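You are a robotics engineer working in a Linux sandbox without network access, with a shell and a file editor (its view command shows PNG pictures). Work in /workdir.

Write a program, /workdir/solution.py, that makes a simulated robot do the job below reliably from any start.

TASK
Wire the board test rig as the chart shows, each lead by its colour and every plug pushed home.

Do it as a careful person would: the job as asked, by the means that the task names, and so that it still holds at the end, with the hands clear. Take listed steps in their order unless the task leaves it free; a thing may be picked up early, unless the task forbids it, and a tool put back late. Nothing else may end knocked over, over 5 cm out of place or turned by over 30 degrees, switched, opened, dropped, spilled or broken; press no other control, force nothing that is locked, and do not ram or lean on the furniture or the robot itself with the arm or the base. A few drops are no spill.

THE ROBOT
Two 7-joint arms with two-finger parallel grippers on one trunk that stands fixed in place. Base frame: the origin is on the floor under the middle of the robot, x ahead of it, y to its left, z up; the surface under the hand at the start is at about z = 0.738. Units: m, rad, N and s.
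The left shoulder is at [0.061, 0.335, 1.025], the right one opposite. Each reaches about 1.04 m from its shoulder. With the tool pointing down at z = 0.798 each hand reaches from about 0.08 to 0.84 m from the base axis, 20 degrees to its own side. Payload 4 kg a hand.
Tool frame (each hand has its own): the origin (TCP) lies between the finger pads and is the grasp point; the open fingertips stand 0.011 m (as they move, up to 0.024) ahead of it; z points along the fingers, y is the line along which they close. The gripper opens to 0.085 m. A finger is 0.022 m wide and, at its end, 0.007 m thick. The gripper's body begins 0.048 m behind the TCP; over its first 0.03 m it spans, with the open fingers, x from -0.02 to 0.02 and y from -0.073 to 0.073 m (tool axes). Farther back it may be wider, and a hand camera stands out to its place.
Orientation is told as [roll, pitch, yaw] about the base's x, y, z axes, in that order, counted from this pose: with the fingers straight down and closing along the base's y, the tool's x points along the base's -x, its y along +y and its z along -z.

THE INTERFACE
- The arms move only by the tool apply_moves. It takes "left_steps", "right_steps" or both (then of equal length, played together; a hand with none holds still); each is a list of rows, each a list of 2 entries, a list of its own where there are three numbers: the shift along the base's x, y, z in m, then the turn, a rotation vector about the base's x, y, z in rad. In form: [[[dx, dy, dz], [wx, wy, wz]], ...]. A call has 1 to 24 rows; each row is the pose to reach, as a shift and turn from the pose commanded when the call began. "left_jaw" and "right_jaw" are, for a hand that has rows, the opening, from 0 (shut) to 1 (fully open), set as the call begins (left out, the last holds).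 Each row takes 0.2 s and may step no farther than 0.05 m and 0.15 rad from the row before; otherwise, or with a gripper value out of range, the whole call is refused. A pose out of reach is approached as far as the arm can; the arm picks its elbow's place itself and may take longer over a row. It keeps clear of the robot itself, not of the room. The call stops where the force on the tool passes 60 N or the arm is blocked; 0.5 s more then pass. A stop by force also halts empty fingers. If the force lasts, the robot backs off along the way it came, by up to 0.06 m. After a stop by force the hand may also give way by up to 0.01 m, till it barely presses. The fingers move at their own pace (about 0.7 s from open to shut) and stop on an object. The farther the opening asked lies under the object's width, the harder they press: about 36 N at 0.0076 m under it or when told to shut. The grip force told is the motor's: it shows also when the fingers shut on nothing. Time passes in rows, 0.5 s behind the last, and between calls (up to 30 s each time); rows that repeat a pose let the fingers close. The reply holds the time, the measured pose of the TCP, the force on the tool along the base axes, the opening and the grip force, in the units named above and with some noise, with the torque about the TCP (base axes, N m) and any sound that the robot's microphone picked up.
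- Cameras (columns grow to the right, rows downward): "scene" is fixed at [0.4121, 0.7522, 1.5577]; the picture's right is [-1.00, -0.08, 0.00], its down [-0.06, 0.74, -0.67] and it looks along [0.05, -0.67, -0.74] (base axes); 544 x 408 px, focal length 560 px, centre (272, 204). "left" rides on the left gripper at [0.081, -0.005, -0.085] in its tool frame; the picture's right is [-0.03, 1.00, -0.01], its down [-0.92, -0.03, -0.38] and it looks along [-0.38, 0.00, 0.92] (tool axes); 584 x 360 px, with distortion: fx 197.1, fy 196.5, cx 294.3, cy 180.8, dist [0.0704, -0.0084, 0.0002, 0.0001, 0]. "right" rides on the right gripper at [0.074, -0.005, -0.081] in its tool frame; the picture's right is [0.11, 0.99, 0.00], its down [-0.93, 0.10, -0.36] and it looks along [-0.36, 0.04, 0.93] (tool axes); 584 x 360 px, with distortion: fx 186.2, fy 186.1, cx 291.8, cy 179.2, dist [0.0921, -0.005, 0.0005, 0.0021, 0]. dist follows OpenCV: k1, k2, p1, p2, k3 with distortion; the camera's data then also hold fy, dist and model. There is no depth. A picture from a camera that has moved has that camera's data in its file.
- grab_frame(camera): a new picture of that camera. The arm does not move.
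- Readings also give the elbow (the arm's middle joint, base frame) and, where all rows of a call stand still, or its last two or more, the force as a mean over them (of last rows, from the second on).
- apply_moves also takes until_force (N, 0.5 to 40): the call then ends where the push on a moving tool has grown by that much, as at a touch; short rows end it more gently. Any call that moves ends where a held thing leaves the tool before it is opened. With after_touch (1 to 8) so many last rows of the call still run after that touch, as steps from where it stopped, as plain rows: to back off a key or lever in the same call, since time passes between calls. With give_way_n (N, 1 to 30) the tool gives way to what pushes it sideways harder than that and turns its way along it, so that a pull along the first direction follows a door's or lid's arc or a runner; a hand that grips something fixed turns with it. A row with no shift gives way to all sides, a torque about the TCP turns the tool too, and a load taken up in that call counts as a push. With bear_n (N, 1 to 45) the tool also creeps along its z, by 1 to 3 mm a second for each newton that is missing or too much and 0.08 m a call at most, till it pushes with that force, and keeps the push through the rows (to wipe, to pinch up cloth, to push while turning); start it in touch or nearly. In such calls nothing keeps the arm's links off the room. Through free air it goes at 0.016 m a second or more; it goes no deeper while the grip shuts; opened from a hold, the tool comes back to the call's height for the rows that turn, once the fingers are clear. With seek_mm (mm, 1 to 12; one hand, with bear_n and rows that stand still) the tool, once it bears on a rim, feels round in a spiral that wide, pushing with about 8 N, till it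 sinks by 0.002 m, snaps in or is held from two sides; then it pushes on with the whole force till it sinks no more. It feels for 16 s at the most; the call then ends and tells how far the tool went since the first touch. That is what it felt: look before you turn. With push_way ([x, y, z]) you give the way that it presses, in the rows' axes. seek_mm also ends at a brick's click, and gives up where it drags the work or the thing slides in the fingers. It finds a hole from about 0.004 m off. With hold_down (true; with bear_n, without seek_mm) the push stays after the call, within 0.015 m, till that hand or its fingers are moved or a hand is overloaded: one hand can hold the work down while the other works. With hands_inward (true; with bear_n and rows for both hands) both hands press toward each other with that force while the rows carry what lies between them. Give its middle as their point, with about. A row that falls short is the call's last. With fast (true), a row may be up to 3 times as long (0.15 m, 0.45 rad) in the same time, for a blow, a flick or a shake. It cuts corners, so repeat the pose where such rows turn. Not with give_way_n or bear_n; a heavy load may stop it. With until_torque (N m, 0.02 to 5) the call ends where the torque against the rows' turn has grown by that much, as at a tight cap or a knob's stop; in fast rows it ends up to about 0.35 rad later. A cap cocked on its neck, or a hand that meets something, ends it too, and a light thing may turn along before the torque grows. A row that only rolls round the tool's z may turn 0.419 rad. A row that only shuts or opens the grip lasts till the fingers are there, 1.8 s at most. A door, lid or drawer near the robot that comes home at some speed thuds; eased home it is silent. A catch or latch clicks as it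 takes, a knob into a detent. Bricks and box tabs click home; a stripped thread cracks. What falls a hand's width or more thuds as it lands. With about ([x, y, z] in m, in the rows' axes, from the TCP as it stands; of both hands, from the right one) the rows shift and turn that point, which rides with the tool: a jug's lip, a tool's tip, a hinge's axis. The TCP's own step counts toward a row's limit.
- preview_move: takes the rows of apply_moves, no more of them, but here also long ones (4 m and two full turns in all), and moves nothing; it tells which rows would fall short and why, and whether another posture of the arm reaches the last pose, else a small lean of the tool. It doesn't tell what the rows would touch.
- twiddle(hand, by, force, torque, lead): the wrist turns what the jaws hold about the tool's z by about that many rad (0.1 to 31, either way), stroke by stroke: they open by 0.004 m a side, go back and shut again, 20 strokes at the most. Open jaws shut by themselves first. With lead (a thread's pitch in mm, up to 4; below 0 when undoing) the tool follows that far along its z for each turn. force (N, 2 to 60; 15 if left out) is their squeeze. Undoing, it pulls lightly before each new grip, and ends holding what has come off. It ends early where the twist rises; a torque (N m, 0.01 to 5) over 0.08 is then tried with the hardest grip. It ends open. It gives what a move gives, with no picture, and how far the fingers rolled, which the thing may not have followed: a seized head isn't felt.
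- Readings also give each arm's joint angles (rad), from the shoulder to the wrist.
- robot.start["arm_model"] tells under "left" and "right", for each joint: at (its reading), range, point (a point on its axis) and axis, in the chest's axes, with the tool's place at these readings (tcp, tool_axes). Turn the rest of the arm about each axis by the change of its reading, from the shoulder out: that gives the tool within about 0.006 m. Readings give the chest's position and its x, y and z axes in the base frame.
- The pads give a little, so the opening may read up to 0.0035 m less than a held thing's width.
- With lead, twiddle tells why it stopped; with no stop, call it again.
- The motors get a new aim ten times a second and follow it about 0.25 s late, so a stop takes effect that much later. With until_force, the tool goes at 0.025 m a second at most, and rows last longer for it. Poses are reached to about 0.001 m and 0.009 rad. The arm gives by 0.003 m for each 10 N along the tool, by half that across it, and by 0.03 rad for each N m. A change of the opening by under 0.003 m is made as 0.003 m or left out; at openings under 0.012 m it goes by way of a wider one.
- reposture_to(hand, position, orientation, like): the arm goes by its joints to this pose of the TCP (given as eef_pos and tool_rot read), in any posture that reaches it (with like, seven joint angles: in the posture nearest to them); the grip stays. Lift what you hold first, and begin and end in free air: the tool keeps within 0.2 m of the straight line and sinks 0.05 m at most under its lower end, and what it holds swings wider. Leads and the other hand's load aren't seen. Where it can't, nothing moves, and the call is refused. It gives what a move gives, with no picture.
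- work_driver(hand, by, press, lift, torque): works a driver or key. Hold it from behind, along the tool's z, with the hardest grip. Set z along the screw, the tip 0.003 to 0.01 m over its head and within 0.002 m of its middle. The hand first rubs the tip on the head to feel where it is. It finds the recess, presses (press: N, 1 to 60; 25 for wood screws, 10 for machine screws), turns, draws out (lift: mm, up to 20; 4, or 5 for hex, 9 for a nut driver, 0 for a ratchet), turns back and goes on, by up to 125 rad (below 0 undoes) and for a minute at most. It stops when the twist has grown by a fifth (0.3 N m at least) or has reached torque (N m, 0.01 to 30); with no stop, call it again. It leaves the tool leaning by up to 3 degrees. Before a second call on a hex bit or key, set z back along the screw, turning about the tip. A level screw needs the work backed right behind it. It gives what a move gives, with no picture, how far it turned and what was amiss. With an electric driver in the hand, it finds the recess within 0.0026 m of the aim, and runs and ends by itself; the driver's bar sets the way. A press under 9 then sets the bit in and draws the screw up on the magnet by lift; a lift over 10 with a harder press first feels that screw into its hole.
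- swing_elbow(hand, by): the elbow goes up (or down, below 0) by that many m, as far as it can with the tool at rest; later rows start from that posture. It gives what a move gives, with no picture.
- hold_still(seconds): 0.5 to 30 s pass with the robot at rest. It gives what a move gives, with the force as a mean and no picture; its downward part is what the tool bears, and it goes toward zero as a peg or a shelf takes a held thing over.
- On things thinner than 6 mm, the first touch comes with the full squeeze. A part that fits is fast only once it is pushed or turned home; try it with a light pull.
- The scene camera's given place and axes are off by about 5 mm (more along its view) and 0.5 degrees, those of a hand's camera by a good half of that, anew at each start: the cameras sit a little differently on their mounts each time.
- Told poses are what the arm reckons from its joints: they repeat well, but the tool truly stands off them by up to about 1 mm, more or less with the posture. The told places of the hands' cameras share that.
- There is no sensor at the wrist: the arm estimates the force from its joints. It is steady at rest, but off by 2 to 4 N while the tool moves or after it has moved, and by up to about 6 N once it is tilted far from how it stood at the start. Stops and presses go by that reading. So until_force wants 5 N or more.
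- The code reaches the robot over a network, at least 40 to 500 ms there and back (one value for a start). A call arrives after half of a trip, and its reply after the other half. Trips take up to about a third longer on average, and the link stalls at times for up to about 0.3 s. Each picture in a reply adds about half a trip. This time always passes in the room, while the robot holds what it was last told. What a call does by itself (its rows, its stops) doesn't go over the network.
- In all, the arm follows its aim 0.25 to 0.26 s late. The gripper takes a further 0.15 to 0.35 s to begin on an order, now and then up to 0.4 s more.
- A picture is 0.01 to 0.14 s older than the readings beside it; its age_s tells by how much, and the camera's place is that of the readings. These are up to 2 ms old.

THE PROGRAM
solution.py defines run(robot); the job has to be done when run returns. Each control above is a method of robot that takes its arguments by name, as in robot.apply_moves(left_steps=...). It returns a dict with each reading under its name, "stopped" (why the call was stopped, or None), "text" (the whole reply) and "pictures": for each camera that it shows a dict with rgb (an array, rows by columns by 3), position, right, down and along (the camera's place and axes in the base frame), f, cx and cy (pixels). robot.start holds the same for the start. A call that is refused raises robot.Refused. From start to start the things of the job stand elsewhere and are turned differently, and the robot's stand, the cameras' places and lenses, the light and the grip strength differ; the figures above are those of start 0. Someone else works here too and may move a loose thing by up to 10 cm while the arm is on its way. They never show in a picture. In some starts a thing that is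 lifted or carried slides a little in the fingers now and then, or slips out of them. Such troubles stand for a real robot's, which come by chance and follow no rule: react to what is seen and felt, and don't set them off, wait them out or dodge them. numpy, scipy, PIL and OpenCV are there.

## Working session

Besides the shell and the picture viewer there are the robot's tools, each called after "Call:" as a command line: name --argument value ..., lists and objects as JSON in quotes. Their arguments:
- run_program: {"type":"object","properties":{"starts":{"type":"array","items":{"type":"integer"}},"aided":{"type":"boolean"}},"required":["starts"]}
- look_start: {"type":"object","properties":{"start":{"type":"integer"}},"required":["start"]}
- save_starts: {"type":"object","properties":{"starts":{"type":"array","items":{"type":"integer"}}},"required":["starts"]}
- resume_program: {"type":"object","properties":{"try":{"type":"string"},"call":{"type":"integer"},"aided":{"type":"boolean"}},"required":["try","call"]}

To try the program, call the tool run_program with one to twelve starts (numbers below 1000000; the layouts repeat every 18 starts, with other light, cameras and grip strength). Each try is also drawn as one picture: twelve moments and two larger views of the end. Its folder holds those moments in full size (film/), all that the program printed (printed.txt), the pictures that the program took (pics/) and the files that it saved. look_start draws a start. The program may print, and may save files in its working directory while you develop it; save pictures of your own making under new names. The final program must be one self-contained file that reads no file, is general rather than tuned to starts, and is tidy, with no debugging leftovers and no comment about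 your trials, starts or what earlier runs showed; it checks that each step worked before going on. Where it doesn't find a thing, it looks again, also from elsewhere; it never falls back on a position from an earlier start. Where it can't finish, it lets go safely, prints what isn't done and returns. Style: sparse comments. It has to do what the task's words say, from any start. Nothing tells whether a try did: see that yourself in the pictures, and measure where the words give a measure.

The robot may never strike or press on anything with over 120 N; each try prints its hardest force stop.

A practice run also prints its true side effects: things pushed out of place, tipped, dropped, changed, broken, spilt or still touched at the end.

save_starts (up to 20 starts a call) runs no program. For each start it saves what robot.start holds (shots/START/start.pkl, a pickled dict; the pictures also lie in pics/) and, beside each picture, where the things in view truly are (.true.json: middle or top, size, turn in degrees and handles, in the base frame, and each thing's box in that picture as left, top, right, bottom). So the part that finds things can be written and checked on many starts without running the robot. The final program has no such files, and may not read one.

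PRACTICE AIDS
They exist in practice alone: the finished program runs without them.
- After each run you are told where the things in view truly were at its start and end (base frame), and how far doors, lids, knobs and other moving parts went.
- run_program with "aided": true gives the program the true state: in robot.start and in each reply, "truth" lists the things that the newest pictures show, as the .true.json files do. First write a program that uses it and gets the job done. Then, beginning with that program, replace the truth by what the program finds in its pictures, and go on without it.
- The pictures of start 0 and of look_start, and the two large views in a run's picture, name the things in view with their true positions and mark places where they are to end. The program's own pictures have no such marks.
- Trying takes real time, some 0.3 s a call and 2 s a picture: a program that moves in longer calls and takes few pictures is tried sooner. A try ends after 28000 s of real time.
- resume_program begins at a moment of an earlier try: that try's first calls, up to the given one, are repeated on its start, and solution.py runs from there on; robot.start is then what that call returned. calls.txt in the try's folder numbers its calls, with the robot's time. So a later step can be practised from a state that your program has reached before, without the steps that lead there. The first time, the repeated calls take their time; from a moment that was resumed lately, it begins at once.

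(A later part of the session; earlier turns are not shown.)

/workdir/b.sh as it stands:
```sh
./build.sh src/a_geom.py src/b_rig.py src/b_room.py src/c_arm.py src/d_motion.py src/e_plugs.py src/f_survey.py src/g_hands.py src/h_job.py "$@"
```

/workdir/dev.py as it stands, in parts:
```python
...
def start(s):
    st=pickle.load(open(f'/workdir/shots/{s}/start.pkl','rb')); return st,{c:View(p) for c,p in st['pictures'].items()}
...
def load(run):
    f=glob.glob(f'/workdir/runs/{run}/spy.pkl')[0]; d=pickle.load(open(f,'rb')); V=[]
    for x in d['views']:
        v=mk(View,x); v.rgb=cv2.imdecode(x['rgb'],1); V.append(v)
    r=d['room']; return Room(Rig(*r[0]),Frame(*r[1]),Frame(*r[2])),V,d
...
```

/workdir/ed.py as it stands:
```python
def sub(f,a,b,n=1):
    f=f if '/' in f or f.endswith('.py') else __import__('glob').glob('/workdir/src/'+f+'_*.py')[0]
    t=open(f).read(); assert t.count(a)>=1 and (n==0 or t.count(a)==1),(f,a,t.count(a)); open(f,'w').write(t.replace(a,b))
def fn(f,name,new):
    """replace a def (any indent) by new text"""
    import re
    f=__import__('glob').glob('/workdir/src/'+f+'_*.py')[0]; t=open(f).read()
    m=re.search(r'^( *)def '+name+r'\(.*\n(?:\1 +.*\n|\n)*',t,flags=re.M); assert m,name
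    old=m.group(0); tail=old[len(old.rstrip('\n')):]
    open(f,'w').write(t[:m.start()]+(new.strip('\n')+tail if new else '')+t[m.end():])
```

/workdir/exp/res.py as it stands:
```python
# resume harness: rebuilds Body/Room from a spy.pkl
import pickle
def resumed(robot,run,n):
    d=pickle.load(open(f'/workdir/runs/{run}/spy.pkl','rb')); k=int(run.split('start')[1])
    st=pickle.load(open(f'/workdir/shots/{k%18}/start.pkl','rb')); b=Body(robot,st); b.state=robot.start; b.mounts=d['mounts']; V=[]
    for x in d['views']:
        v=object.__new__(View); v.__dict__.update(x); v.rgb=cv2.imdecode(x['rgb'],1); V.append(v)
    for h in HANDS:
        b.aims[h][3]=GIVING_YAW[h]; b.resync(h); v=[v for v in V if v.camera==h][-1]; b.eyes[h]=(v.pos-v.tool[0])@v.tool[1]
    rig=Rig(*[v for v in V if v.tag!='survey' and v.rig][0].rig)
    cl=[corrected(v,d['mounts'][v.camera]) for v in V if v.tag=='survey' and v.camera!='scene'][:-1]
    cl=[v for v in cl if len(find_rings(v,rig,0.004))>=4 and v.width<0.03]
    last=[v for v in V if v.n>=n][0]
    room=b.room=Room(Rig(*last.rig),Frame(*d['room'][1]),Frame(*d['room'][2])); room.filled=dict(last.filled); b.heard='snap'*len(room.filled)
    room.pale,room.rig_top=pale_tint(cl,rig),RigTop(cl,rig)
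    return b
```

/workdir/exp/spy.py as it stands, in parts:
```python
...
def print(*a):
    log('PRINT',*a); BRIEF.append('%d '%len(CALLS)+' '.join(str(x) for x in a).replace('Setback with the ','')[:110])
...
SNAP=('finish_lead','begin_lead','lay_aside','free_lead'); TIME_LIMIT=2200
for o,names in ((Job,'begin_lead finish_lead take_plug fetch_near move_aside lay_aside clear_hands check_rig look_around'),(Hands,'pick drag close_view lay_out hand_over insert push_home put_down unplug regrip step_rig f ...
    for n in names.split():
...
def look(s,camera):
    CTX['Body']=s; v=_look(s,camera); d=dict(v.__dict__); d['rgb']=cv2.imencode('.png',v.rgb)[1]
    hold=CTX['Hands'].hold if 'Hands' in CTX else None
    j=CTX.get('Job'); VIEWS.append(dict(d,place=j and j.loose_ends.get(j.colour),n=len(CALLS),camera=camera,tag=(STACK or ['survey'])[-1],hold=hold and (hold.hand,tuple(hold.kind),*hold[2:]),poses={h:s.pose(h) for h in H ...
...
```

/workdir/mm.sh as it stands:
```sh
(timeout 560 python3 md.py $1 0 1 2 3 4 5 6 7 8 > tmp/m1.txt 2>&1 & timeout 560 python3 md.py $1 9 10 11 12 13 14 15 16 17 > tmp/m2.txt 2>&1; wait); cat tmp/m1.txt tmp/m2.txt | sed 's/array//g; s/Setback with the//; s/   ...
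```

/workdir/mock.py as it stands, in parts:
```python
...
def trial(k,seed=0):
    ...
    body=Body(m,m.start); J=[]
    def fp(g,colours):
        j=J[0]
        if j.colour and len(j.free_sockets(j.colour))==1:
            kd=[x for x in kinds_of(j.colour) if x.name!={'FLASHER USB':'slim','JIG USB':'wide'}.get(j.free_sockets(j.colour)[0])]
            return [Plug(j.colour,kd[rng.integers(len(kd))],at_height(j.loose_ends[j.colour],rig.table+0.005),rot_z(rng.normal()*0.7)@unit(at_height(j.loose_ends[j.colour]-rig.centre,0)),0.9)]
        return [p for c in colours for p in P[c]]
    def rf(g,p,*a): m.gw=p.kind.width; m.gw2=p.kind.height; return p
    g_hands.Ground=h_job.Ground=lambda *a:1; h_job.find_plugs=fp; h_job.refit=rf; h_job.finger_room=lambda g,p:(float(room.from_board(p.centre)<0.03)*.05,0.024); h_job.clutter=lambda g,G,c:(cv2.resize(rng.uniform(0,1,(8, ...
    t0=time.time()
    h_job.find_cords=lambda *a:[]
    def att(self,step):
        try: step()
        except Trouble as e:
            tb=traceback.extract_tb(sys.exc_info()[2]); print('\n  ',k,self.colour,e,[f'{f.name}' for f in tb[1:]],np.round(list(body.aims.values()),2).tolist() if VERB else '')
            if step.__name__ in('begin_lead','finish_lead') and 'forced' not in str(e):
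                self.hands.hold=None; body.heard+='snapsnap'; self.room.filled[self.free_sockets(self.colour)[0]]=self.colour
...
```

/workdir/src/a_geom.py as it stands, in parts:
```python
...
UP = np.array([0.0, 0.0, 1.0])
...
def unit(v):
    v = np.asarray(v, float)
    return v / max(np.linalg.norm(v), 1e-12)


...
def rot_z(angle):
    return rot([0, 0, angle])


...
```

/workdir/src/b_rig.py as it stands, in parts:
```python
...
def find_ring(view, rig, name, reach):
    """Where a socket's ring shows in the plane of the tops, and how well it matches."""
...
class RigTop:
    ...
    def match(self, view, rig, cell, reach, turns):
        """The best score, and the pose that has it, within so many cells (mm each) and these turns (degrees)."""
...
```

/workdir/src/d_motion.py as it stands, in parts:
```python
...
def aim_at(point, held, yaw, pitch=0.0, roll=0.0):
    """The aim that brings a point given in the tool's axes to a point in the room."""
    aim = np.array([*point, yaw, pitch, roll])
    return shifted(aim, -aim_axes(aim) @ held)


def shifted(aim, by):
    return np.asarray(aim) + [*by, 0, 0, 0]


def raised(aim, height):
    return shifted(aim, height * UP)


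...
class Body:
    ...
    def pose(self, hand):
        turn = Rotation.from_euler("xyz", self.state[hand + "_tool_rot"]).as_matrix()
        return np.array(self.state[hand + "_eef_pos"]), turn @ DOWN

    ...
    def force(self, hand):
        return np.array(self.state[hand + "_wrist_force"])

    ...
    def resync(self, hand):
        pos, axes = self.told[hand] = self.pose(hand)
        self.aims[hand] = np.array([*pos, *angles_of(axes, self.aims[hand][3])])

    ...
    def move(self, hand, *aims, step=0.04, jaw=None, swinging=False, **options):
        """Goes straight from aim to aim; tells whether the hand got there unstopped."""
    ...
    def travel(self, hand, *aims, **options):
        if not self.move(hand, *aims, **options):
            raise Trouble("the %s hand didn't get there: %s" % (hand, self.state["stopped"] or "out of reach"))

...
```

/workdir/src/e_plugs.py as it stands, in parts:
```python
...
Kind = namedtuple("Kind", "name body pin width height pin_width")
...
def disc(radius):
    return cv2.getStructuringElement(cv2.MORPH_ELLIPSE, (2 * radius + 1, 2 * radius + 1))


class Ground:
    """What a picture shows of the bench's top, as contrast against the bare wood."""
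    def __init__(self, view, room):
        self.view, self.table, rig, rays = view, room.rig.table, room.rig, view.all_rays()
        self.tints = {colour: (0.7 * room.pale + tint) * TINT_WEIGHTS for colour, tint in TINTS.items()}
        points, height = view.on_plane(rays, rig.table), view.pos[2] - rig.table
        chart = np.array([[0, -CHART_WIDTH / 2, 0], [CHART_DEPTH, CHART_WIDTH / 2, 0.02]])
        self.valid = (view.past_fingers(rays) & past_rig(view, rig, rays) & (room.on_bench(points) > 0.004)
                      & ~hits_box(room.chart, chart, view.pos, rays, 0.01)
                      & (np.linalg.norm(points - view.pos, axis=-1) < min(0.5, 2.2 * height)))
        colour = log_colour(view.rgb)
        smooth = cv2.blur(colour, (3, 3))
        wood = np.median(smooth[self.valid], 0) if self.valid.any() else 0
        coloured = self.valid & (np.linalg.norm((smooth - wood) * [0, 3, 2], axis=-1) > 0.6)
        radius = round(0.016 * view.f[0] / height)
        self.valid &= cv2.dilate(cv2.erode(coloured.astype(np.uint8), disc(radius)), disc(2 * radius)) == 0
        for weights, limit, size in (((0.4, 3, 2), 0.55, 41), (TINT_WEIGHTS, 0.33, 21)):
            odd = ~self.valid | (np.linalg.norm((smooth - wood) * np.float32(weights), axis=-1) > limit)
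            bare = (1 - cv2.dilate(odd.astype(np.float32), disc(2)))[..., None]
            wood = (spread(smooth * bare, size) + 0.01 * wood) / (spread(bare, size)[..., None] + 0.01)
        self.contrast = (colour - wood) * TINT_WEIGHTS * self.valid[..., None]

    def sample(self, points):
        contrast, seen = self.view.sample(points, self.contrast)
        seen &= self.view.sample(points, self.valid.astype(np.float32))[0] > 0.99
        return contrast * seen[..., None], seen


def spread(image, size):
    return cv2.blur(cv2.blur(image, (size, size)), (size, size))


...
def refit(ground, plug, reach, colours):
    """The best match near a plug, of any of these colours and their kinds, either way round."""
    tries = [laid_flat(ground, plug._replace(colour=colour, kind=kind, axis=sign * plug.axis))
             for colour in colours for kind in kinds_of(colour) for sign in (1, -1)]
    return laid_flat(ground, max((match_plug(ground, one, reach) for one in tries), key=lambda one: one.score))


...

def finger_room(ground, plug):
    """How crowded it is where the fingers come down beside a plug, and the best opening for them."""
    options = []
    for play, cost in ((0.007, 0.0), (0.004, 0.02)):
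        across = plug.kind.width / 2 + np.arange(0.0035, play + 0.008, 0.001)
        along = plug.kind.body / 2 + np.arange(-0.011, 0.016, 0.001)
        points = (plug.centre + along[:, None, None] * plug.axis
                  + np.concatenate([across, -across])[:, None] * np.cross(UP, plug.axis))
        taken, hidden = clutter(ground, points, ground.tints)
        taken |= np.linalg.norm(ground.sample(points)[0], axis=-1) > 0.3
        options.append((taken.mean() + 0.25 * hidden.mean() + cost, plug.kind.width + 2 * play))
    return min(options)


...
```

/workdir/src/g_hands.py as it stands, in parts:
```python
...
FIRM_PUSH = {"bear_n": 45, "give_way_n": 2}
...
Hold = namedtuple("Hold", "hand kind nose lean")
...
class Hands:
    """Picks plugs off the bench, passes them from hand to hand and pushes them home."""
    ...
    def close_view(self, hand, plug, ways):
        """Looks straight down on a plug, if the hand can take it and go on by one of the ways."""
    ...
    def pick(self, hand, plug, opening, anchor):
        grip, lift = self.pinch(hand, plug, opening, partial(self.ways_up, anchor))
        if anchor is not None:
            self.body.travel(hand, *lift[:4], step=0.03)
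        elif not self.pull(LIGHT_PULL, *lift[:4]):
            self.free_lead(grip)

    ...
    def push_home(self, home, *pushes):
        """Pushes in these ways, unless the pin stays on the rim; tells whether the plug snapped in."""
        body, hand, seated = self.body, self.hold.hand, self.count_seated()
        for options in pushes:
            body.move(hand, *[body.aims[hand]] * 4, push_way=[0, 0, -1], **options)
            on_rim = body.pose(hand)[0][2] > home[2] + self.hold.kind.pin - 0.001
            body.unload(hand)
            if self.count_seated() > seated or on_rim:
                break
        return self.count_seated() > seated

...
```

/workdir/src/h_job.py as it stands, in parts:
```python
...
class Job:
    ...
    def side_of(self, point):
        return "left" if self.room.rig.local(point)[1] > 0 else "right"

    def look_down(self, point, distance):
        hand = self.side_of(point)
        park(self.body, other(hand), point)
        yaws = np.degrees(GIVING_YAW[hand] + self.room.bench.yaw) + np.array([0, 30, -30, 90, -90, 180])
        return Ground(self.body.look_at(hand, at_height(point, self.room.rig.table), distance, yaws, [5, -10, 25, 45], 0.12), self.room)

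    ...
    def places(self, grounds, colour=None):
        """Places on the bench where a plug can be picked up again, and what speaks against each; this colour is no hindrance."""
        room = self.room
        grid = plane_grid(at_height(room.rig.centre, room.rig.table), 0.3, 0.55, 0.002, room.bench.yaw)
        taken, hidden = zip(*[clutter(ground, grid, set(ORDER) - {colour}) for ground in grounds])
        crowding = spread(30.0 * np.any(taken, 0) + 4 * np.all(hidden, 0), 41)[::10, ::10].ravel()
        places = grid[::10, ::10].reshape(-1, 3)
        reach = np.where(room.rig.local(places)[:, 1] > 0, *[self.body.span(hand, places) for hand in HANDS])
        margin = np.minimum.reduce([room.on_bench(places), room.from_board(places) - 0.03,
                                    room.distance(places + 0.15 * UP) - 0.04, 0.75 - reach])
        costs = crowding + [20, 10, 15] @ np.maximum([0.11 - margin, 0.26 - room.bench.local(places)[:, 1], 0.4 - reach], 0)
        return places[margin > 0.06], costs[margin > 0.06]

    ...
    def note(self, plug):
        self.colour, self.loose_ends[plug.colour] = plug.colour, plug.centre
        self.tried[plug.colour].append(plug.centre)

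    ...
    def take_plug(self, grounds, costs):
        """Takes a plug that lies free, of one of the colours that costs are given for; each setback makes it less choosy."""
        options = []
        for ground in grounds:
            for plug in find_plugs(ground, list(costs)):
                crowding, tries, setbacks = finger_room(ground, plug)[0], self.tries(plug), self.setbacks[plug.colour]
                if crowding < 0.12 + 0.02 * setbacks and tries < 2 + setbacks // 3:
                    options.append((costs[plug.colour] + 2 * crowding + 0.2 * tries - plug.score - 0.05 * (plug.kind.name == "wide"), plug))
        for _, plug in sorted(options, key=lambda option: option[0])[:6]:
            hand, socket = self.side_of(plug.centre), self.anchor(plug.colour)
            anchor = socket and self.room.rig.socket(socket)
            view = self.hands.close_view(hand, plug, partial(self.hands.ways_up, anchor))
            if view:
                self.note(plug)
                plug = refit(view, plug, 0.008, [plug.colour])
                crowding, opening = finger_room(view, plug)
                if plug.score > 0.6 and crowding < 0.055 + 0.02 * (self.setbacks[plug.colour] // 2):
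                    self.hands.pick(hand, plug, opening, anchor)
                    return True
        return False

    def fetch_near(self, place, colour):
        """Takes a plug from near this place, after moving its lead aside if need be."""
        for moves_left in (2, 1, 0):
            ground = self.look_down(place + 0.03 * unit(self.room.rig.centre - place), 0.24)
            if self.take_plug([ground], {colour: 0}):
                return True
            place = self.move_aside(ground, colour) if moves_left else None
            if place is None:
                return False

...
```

```bash
cd /workdir && cat > tmp/e.py <<'E'
from ed import *
sub('h_job','''self.look_down(place + 0.03 * unit(self.room.rig.centre - place), 0.24)''','''self.look_down(place, 0.26)''')
sub('h_job','''finger_room(ground, plug)[0], self.tries''','''finger_room(ground, plug, 0.08)[0], self.tries''')
sub('h_job','''finger_room(view, plug)''','''finger_room(view, plug, 0.25)''')
sub('e_plugs','''def finger_room(ground, plug):
    """How crowded it is where the fingers come down beside a plug, and the best opening for them."""''','''def finger_room(ground, plug, doubt):
    """How crowded it is where the fingers come down beside a plug, with doubt for hidden parts, and their best opening."""''')
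sub('e_plugs','''taken.mean() + 0.25 * hidden.mean()''','''taken.mean() + doubt * hidden.mean()''')
sub('e_plugs','''        self.valid &= cv2.dilate(cv2.erode(coloured.astype(np.uint8), disc(radius)), disc(2 * radius)) == 0
''','''        self.bulky = cv2.dilate(cv2.erode(coloured.astype(np.float32), disc(radius)), disc(2 * radius))
        self.valid &= self.bulky == 0
''')
sub('h_job','''        crowding = spread(30.0 * np.any(taken, 0) + 4 * np.all(hidden, 0), 41)[::10, ::10].ravel()
''','''        bulky = np.max([np.multiply(*ground.view.sample(grid, ground.bulky)) for ground in grounds], 0)
        crowding = (spread(30.0 * np.any(taken, 0) + 4 * np.all(hidden, 0), 41) + spread(20 * bulky, 81))[::10, ::10].ravel()
''')
E
PYTHONPATH=. python3 tmp/e.py; cat > exp/e9.py <<'E'
def run(robot):
    c=robot.start['clock']
    r,n,hand=('038_start77',55,'left') if c<190 else ('038_start74',83,'right') if c<500 else ('038_start84',349,'left')
    b=resumed(robot,r,n); H=Hands(b)
    d=pickle.load(open(f'/workdir/runs/{r}/spy.pkl','rb')); h=[v for v in d['views'] if v['n']==n][0]['hold']
    hold=H.hold=Hold(h[0],Kind(*h[1]),*h[2:]); now=b.aims[hand]
    ring,score=find_ring(b.look(hand),b.room.rig,'JIG USB',0.006)
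    home=aim_at(ring,hold.nose,now[3],hold.lean); mouth=raised(home,hold.kind.pin+0.0005); X=rot_z(now[3])[:,0]
    print(hand,score,hold.lean,np.degrees(now[3]))
    out=[]
    for off in (0,1.5,-1.5,3,-3,4.5,-4.5):
        b.travel(hand,shifted(mouth,off/1000*X+0.004*UP),step=0.002)
        b.move(hand,*[b.aims[hand]]*6,push_way=[0,0,-1],bear_n=7)
        e=(b.pose(hand)[0]-home[:3])*1000; print(off,(e@rot_z(now[3])).round(1),b.force(hand),round(b.state['clock']-c)); out.append((e[2]+0.1*b.force(hand)[2],off))
        b.resync(hand); b.move(hand,raised(b.aims[hand],0.012),step=0.003); b.resync(hand)
    off=min(out)[1]
    b.look(hand)
    b.travel(hand,shifted(mouth,off/1000*X+0.004*UP),step=0.002)
    print(off,H.push_home(home,{'bear_n':28,'seek_mm':1.5},FIRM_PUSH),((b.pose(hand)[0]-home[:3])*1000@rot_z(now[3])).round(1))
    b.look(hand); b.look('scene')
E
bash b.sh exp/res.py exp/e9.py
```

```text
Traceback (most recent call last):
  File "/workdir/tmp/e.py", line 2, in <module>
    sub('h_job','''self.look_down(place + 0.03 * unit(self.room.rig.centre - place), 0.24)''','''self.look_down(place, 0.26)''')
    ~~~^^^^^^^^^^^^^^^^^^^^^^^^^^^^^^^^^^^^^^^^^^^^^^^^^^^^^^^^^^^^^^^^^^^^^^^^^^^^^^^^^^^^^^^^^^^^^^^^^^^^^^^^^^^^^^^^^^^^^^^^^
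  File "/workdir/ed.py", line 2, in sub
    f=f if '/' in f or f.endswith('.py') else __import__('glob').glob('/workdir/src/'+f+'_*.py')[0]
                                              ~~~~~~~~~~~~~~~~~~~~~~~~~~~~~~~~~~~~~~~~~~~~~~~~~~^^^
IndexError: list index out of range
```

Call:
resume_program --try "038_start77" --call 54

```text
start 77: the program ran to its end; ended at 202 s after 30 calls; force stops 0; side effects: rig white lead b is still touched; picture: runs/041_start77/film.png
truly, at the start (base frame, m): grey test lead middle [0.432, 0.35, 0.742]; grey barrel plug middle [0.413, 0.421, 0.743], turned -153.0 degrees; grey barrel plug middle [0.536, 0.435, 0.743], turned 128.0 degrees; red test lead middle [0.353, 0.286, 0.741]; red banana plug middle [0.312, 0.385, 0.743], turned 3.0 degrees; red banana plug middle [0.335, 0.39, 0.743], turned -163.0 degrees; yellow test lead middle [0.434, 0.246, 0.741]; yellow banana plug middle [0.377, 0.339, 0.747], turned -173.0 degrees; yellow banana plug middle [0.41, 0.354, 0.744], turned -96.0 degrees; black test lead middle [0.451, -0.221, 0.741]; black banana plug middle [0.554, -0.181, 0.743], turned -97.0 degrees; black banana plug middle [0.558, -0.221, 0.743], turned 97.0 degrees; blue test lead middle [0.512, -0.214, 0.741]; blue banana plug middle [0.619, -0.237, 0.743], turned -114.0 degrees; blue banana plug middle [0.602, -0.274, 0.743], turned 67.0 degrees; green test lead middle [0.383, -0.365, 0.741]
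truly, at the end (base frame, m): grey test lead middle [0.432, 0.35, 0.742]; grey barrel plug middle [0.413, 0.421, 0.743], turned -153.0 degrees; grey barrel plug middle [0.536, 0.435, 0.743], turned 128.0 degrees; red test lead middle [0.353, 0.286, 0.741]; red banana plug middle [0.312, 0.385, 0.743], turned 5.0 degrees; red banana plug middle [0.335, 0.39, 0.743], turned 25.0 degrees; yellow test lead middle [0.434, 0.246, 0.741]; yellow banana plug middle [0.376, 0.339, 0.747], turned -175.0 degrees; yellow banana plug middle [0.41, 0.354, 0.744], turned -97.0 degrees; black test lead middle [0.451, -0.221, 0.741]; black banana plug middle [0.554, -0.181, 0.743], turned -81.0 degrees; black banana plug middle [0.558, -0.221, 0.743], turned 99.0 degrees; blue test lead middle [0.513, -0.214, 0.741]; blue banana plug middle [0.625, -0.227, 0.743], turned -104.0 degrees; blue banana plug middle [0.602, -0.274, 0.743], turned -115.0 degrees; green test lead middle [0.383, -0.365, 0.741]
left 0.98524463 0 368.07824654571965
0 [0.6 0.2 5.1] [-1.6  1.5  5.9] 7
1.5 [1.6 0.2 5. ] [-1.3  0.   8.7] 11
-1.5 [-1.3  0.   5.2] [-0.8  0.6  6. ] 16
3 [3.1 0.2 5. ] [-1.4  0.4  6. ] 20
-3 [-3.2 -0.5  5. ] [-1.4  0.3  5.7] 25
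4.5 [ 4.8 -0.2  5.1] [-0.7  0.8  7. ] 30
-4.5 [-5.3 -0.5  5.1] [-0.7  0.3  6.9] 35
-3 True [-0.9 -0.3 -3.3]
```

Call:
resume_program --try "038_start74" --call 82

```text
start 74: the program ran to its end; ended at 290 s after 28 calls; force stops 0; side effects: rig white lead b is still touched; rig white lead is still touched; picture: runs/042_start74/film.png
truly, at the start (base frame, m): grey test lead middle [0.595, 0.185, 0.744]; grey barrel plug middle [0.584, 0.291, 0.747], turned -90.0 degrees; grey barrel plug middle [0.624, 0.288, 0.747], turned -108.0 degrees; red test lead middle [0.357, 0.243, 0.745]; red banana plug middle [0.332, 0.346, 0.747], turned -142.0 degrees; red banana plug middle [0.368, 0.35, 0.747], turned 178.0 degrees; yellow test lead middle [0.49, 0.341, 0.745]; yellow banana plug middle [0.473, 0.476, 0.747], turned 1.0 degrees; yellow banana plug middle [0.531, 0.41, 0.747], turned -171.0 degrees; black test lead middle [0.5, -0.273, 0.746]; black banana plug middle [0.602, -0.236, 0.747], turned 100.0 degrees; black banana plug middle [0.61, -0.277, 0.747], turned 100.0 degrees; blue test lead middle [0.394, -0.346, 0.743]; blue banana plug middle [0.476, -0.278, 0.747], turned 85.0 degrees; blue banana plug middle [0.503, -0.341, 0.747], turned 115.0 degrees; green test lead middle [0.525, -0.498, 0.745]
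truly, at the end (base frame, m): grey test lead middle [0.595, 0.185, 0.744]; grey barrel plug middle [0.584, 0.291, 0.747], turned -93.0 degrees; grey barrel plug middle [0.623, 0.287, 0.747], turned -95.0 degrees; red test lead middle [0.357, 0.243, 0.745]; red banana plug middle [0.332, 0.346, 0.747], turned -142.0 degrees; red banana plug middle [0.368, 0.35, 0.747], turned 178.0 degrees; yellow test lead middle [0.49, 0.341, 0.745]; yellow banana plug middle [0.473, 0.476, 0.747], turned 1.0 degrees; yellow banana plug middle [0.531, 0.41, 0.747], turned -171.0 degrees; black test lead middle [0.5, -0.272, 0.746]; black banana plug middle [0.602, -0.236, 0.747], turned 101.0 degrees; black banana plug middle [0.61, -0.277, 0.747], turned 100.0 degrees; blue test lead middle [0.394, -0.346, 0.743]; blue banana plug middle [0.476, -0.278, 0.747], turned 85.0 degrees; blue banana plug middle [0.503, -0.341, 0.747], turned 115.0 degrees; green test lead middle [0.525, -0.498, 0.745]
right 0.97783273 0 179.79415611205232
0 [0.4 0.1 7.2] [-1.9 -1.6  6.4] 7
1.5 [ 1.6 -0.8  6.7] [-1.7 -1.6  7.4] 13
-1.5 [-1.6 -0.   7.1] [-2.  -1.9  6.9] 18
3 [ 3.3 -0.2  7.1] [-2.3 -2.5  7.9] 23
-3 [-3.6 -0.2  7. ] [-1.3 -1.4  7.1] 29
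4.5 [ 4.3 -1.2  7.1] [-2.8 -2.1  7.5] 34
-4.5 [-4.7 -0.   7. ] [-2.9 -0.3  6.7] 40
1.5 False [ 1.5 -0.4  6. ]
```

```bash
cd /workdir && cat ed.py | head -8 && sed -i "s/sub('h_job'/sub('h'/; s/sub('e_plugs'/sub('e'/" tmp/e.py && grep -c bulky src/*.py | tr '\n' ' ' && PYTHONPATH=. python3 tmp/e.py && grep -n "bulky\|doubt" src/*.py | cut -c1-120
cat > tmp/sk.py <<'E'
import glob,re,numpy as np,pickle
d=pickle.load(open('runs/038_start74/spy.pkl','rb')); print([k for k in d['calls'][84][2] if 'touch' in k or not k.startswith(('left','right'))], {k:v for k,v in d['calls'][84][2].items() if 'touch' in k})
for r in sorted(glob.glob('runs/03[1-8]_*/log.txt')):
    L=open(r).read().split('\n')
    for i,l in enumerate(L):
        m=re.match(r'\d+ \d+s +insert (.*?) \[',l)
        if m: sock=m[1]
        m=re.match(r'\d+ \d+s +push_home \[(.*?)\]',l)
        if m and 'seek' in L[i+1] and 'snap' not in L[i+1]:
            home=np.array(m[1].split(),float); x=re.search(r"\] (\w+) \[(.*?)\] F",L[i+1]); z=(float(x[2].split()[2])-home[2])*1000
            t=re.search(r'touch: (\[.*?\])',L[i+1]); pin=6.5 if 'JIG' in sock else 9 if 'USB' in sock else 10 if 'DC' in sock else 17
            F=[y for y in L[i+2:i+4] if "'bear_n': 45" in y]
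            print(r[14:16],sock[:3],'%.1f'%(z-pin),t and '%.1f'%(eval(t[1])[2]*1000),'-' if not F else 'F+' if 'snap' in F[0] else 'Ffail',end=' | ')
E
python3 tmp/sk.py
```

```text
def sub(f,a,b,n=1):
    f=f if '/' in f or f.endswith('.py') else __import__('glob').glob('/workdir/src/'+f+'_*.py')[0]
    t=open(f).read(); assert t.count(a)>=1 and (n==0 or t.count(a)==1),(f,a,t.count(a)); open(f,'w').write(t.replace(a,b))
def fn(f,name,new):
    """replace a def (any indent) by new text"""
    import re
    f=__import__('glob').glob('/workdir/src/'+f+'_*.py')[0]; t=open(f).read()
    m=re.search(r'^( *)def '+name+r'\(.*\n(?:\1 +.*\n|\n)*',t,flags=re.M); assert m,name
src/a_geom.py:0 src/b_rig.py:0 src/b_room.py:0 src/c_arm.py:0 src/d_motion.py:0 src/e_plugs.py:0 src/f_survey.py:0 src/g_hands.py:0 src/h_job.py:0 src/e_plugs.py:52:        self.bulky = cv2.dilate(cv2.erode(coloured.astype(np.float32), disc(radius)), disc(2 * radius)
src/e_plugs.py:53:        self.valid &= self.bulky == 0
src/e_plugs.py:185:def finger_room(ground, plug, doubt):
src/e_plugs.py:186:    """How crowded it is where the fingers come down beside a plug, with doubt for hidden parts, and 
src/e_plugs.py:195:        options.append((taken.mean() + doubt * hidden.mean() + cost, plug.kind.width + 2 * play))
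src/h_job.py:47:        bulky = np.max([np.multiply(*ground.view.sample(grid, ground.bulky)) for ground in grounds], 0)
src/h_job.py:48:        crowding = (spread(30.0 * np.any(taken, 0) + 4 * np.all(hidden, 0), 41) + spread(20 * bulky, 81)
src/h_job.py:238:        doubts = {name: room.rig_top.bareness(view, rig, name) + 0.2 * (colour == self.colour) + 0.1 * 
src/h_job.py:240:        for name in sorted(doubts, key=doubts.get, reverse=True):
['stopped', 'clock', 'the right tool went since the first touch', 'chest position', 'chest axes'] {'the right tool went since the first touch': [0.0, 0.0, -0.0009]}
58 DC  -7.4 -3.3 Ffail | 61 FLA -4.6 -1.7 F+ | 61 JIG -0.0 -1.0 - | 61 JIG -1.2 -1.7 F+ | 61 VOL -11.9 -7.0 F+ | 62 JIG -3.9 -1.2 F+ | 62 FLA -4.8 -1.2 F+ | 65 JIG 0.0 0.0 - | 65 JIG -2.4 -1.8 F+ | 65 FLA -4.6 -1.6 F+ | 66 FLA -0.9 0.0 - | 66 JIG -4.1 -1.6 F+ | 66 BAT -10.8 -6.4 F+ | 68 JIG -1.2 0.0 Ffail | 68 JIG -2.3 -1.3 Ffail | 70 JIG -1.9 -0.8 F+ | 71 FLA -2.5 -1.3 F+ | 71 JIG -1.2 -0.6 F+ | 71 TES -14.8 -17.6 F+ | 71 BAT -16.9 -13.6 F+ | 71 AMM -13.9 -2.5 F+ | 72 JIG -3.3 -0.7 F+ | 73 FLA -9.7 -4.0 Ffail | 73 FLA -17.3 -3.3 Ffail | 73 FLA -17.0 -1.1 Ffail | 73 FLA -7.7 -3.7 F+ | 73 JIG -2.3 -1.1 F+ | 74 JIG -0.6 -0.9 - | 74 JIG -0.6 -1.2 - | 74 JIG -1.8 -1.9 Ffail | 74 JIG -0.3 -0.1 - | 77 JIG -2.8 -1.0 Ffail | 77 JIG -5.9 -2.2 Ffail | 77 JIG -8.6 -2.7 Ffail | 77 VOL -13.7 -13.5 F+ | 77 TES -23.6 -23.3 Ffail | 77 TES -27.5 -1.0 Ffail | 77 TES -27.8 -0.2 Ffail | 77 JIG -6.0 -1.0 F+ | 81 JIG -1.5 -1.2 F+ | 81 FLA -2.6 -1.2 F+ | 83 JIG -2.7 -0.8 F+ | 83 FLA -4.8 -2.6 F+ | 83 VOL -15.9 -10.0 Ffail | 84 REG -13.5 -3.2 F+ | 84 JIG -0.8 -0.9 - | 84 JIG -1.0 -1.1 - | 84 JIG -2.6 -2.5 Ffail | 84 FLA -1.7 -0.1 F+ | 84 JIG -2.4 -0.7 F+ | 85 JIG -2.7 -1.4 F+ | 
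```

```bash
cd /workdir && cat > tmp/e.py <<'E'
from ed import *
sub('g','''            on_rim = body.pose(hand)[0][2] > home[2] + self.hold.kind.pin - 0.001
''','''            sunk = -body.state.get("the %s tool went since the first touch" % hand, [0, 0, 0])[2]
            on_rim = sunk < 0.0005 and body.pose(hand)[0][2] > home[2] + self.hold.kind.pin - 0.001
''')
sub('h','''        for _, plug in sorted(options, key=lambda option: option[0])[:6]:
            hand, socket = self.side_of(plug.centre), self.anchor(plug.colour)
            anchor = socket and self.room.rig.socket(socket)
            view = self.hands.close_view(hand, plug, partial(self.hands.ways_up, anchor))
            if view:
                self.note(plug)
                plug = refit(view, plug, 0.008, [plug.colour])
                crowding, opening = finger_room(view, plug, 0.25)
                if plug.score > 0.6 and crowding < 0.055 + 0.02 * (self.setbacks[plug.colour] // 2):
                    self.hands.pick(hand, plug, opening, anchor)
                    return True
        return False
''','''        return any(self.try_plug(plug) for _, plug in sorted(options, key=lambda option: option[0])[:6])

    def try_plug(self, guess, turned=False):
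        """Takes a plug if a close look bears out that it lies free."""
        hand, socket = self.side_of(guess.centre), self.anchor(guess.colour)
        anchor = socket and self.room.rig.socket(socket)
        view = self.hands.close_view(hand, guess, partial(self.hands.ways_up, anchor))
        if not view:
            return False
        plug = refit(view, guess, 0.008, [guess.colour])
        if plug.axis @ guess.axis < 0 and not turned:
            return self.try_plug(plug, True)
        self.note(plug)
        crowding, opening = finger_room(view, plug, 0.25)
        if plug.score < 0.6 or crowding > 0.055 + 0.02 * (self.setbacks[plug.colour] // 2):
            return False
        self.hands.pick(hand, plug, opening, anchor)
        return True
''')
sub('mock.py','h_job.finger_room=lambda g,p:','h_job.finger_room=lambda g,p,d:')
sub('mock.py','h_job.Ground=lambda *a:1;',"h_job.Ground=lambda *a:type('G',(),dict(bulky=0,view=type('V',(),dict(sample=lambda s,g,i:(np.zeros(g.shape[:2]),1)))()));")
E
PYTHONPATH=. python3 tmp/e.py; grep -n "def sample" -A12 src/a_geom.py
bash mm.sh 5
```

```text
111:    def sample(self, points, image=None):
112-        """The picture's values at a grid of points in the room, and where it shows them."""
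113-        image = self.rgb if image is None else image
114-        uv = np.clip(self.project(points), -9, 9999).astype(np.float32)
115-        h, w = image.shape[:2]
116-        seen = (uv[..., 0] >= 0) & (uv[..., 0] <= w - 1) & (uv[..., 1] >= 0) & (uv[..., 1] <= h - 1)
117-        return cv2.remap(image, uv, None, cv2.INTER_LINEAR, borderMode=cv2.BORDER_REPLICATE), seen
0 956s r9; 1 961s r9; 2 970s r7; 3 946s r7; nopick green [ 0.68 -0.24 0.74] -133 {'room15': 49} [] [0.54 0.38 0.97 4.64 0.09 0. ]
 nopick green [ 0.68 -0.24 0.74] -133 {'room15': 49} [] [0.54 0.38 0.97 4.64 0.09 0. ]
 nopick green [ 0.71 -0.21 0.74] -133 {'room15': 47} [] [0.54 0.38 0.97 4.64 0.09 0. ]
 nopick green [ 0.68 -0.24 0.74] -133 {'room15': 49} [] [0.51 0.5 0.97 4.64 0.09 0. ]
 nopick green [ 0.71 -0.21 0.74] -133 {'room15': 47} [] [0.51 0.5 0.97 4.64 0.09 0. ]
 nopick green [ 0.68 -0.24 0.74] -133 {'room15': 49} [] [0.63 0.29 0.97 4.64 0.09 0. ]
 nopick green [ 0.71 -0.21 0.74] -133 {'room15': 47} [] [0.63 0.29 0.97 4.64 0.09 0. ]
 nopick green [ 0.68 -0.24 0.74] -133 {'room15': 49} [] [0.42 0.31 0.97 4.64 0.09 0. ]
 nopick green [ 0.71 -0.21 0.74] -133 {'room15': 47} [] [0.42 0.31 0.97 4.64 0.09 0. ]
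 4 green no plug can be taken ['begin_lead'] 
4 910s r11; 5 986s r16; nopick red [0.3 0.35 0.74] 139 {None: 55} [((0, 'j3'), 80), ((1, 'j3'), 72)] [ 0.51 -0.24 0.97 1.61 0.09 0. ]
6 971s r10; 7 1035s r20; 8 979s r14; 9 990s r12; nopick black [ 0.57 -0.13 0.74] 16 {'room19': 18, None: 35} [((1, 'room5'), 96)] [0.51 0.36 0.97 4.83 0.09 0. ]
10 978s r11; 11 998s r14; 12 970s r13; 13 1011s r16; 14 988s r17; 15 930s r4; 16 972s r13; 17 1011s r18; 
```

```bash
cd /workdir && sed -i 's/take_plug fetch_near/take_plug fetch_near/' exp/spy.py && bash b.sh exp/spy.py && rm -rf old/src_w10 && cp -r src old/src_w10
```

```text
(no output)
```

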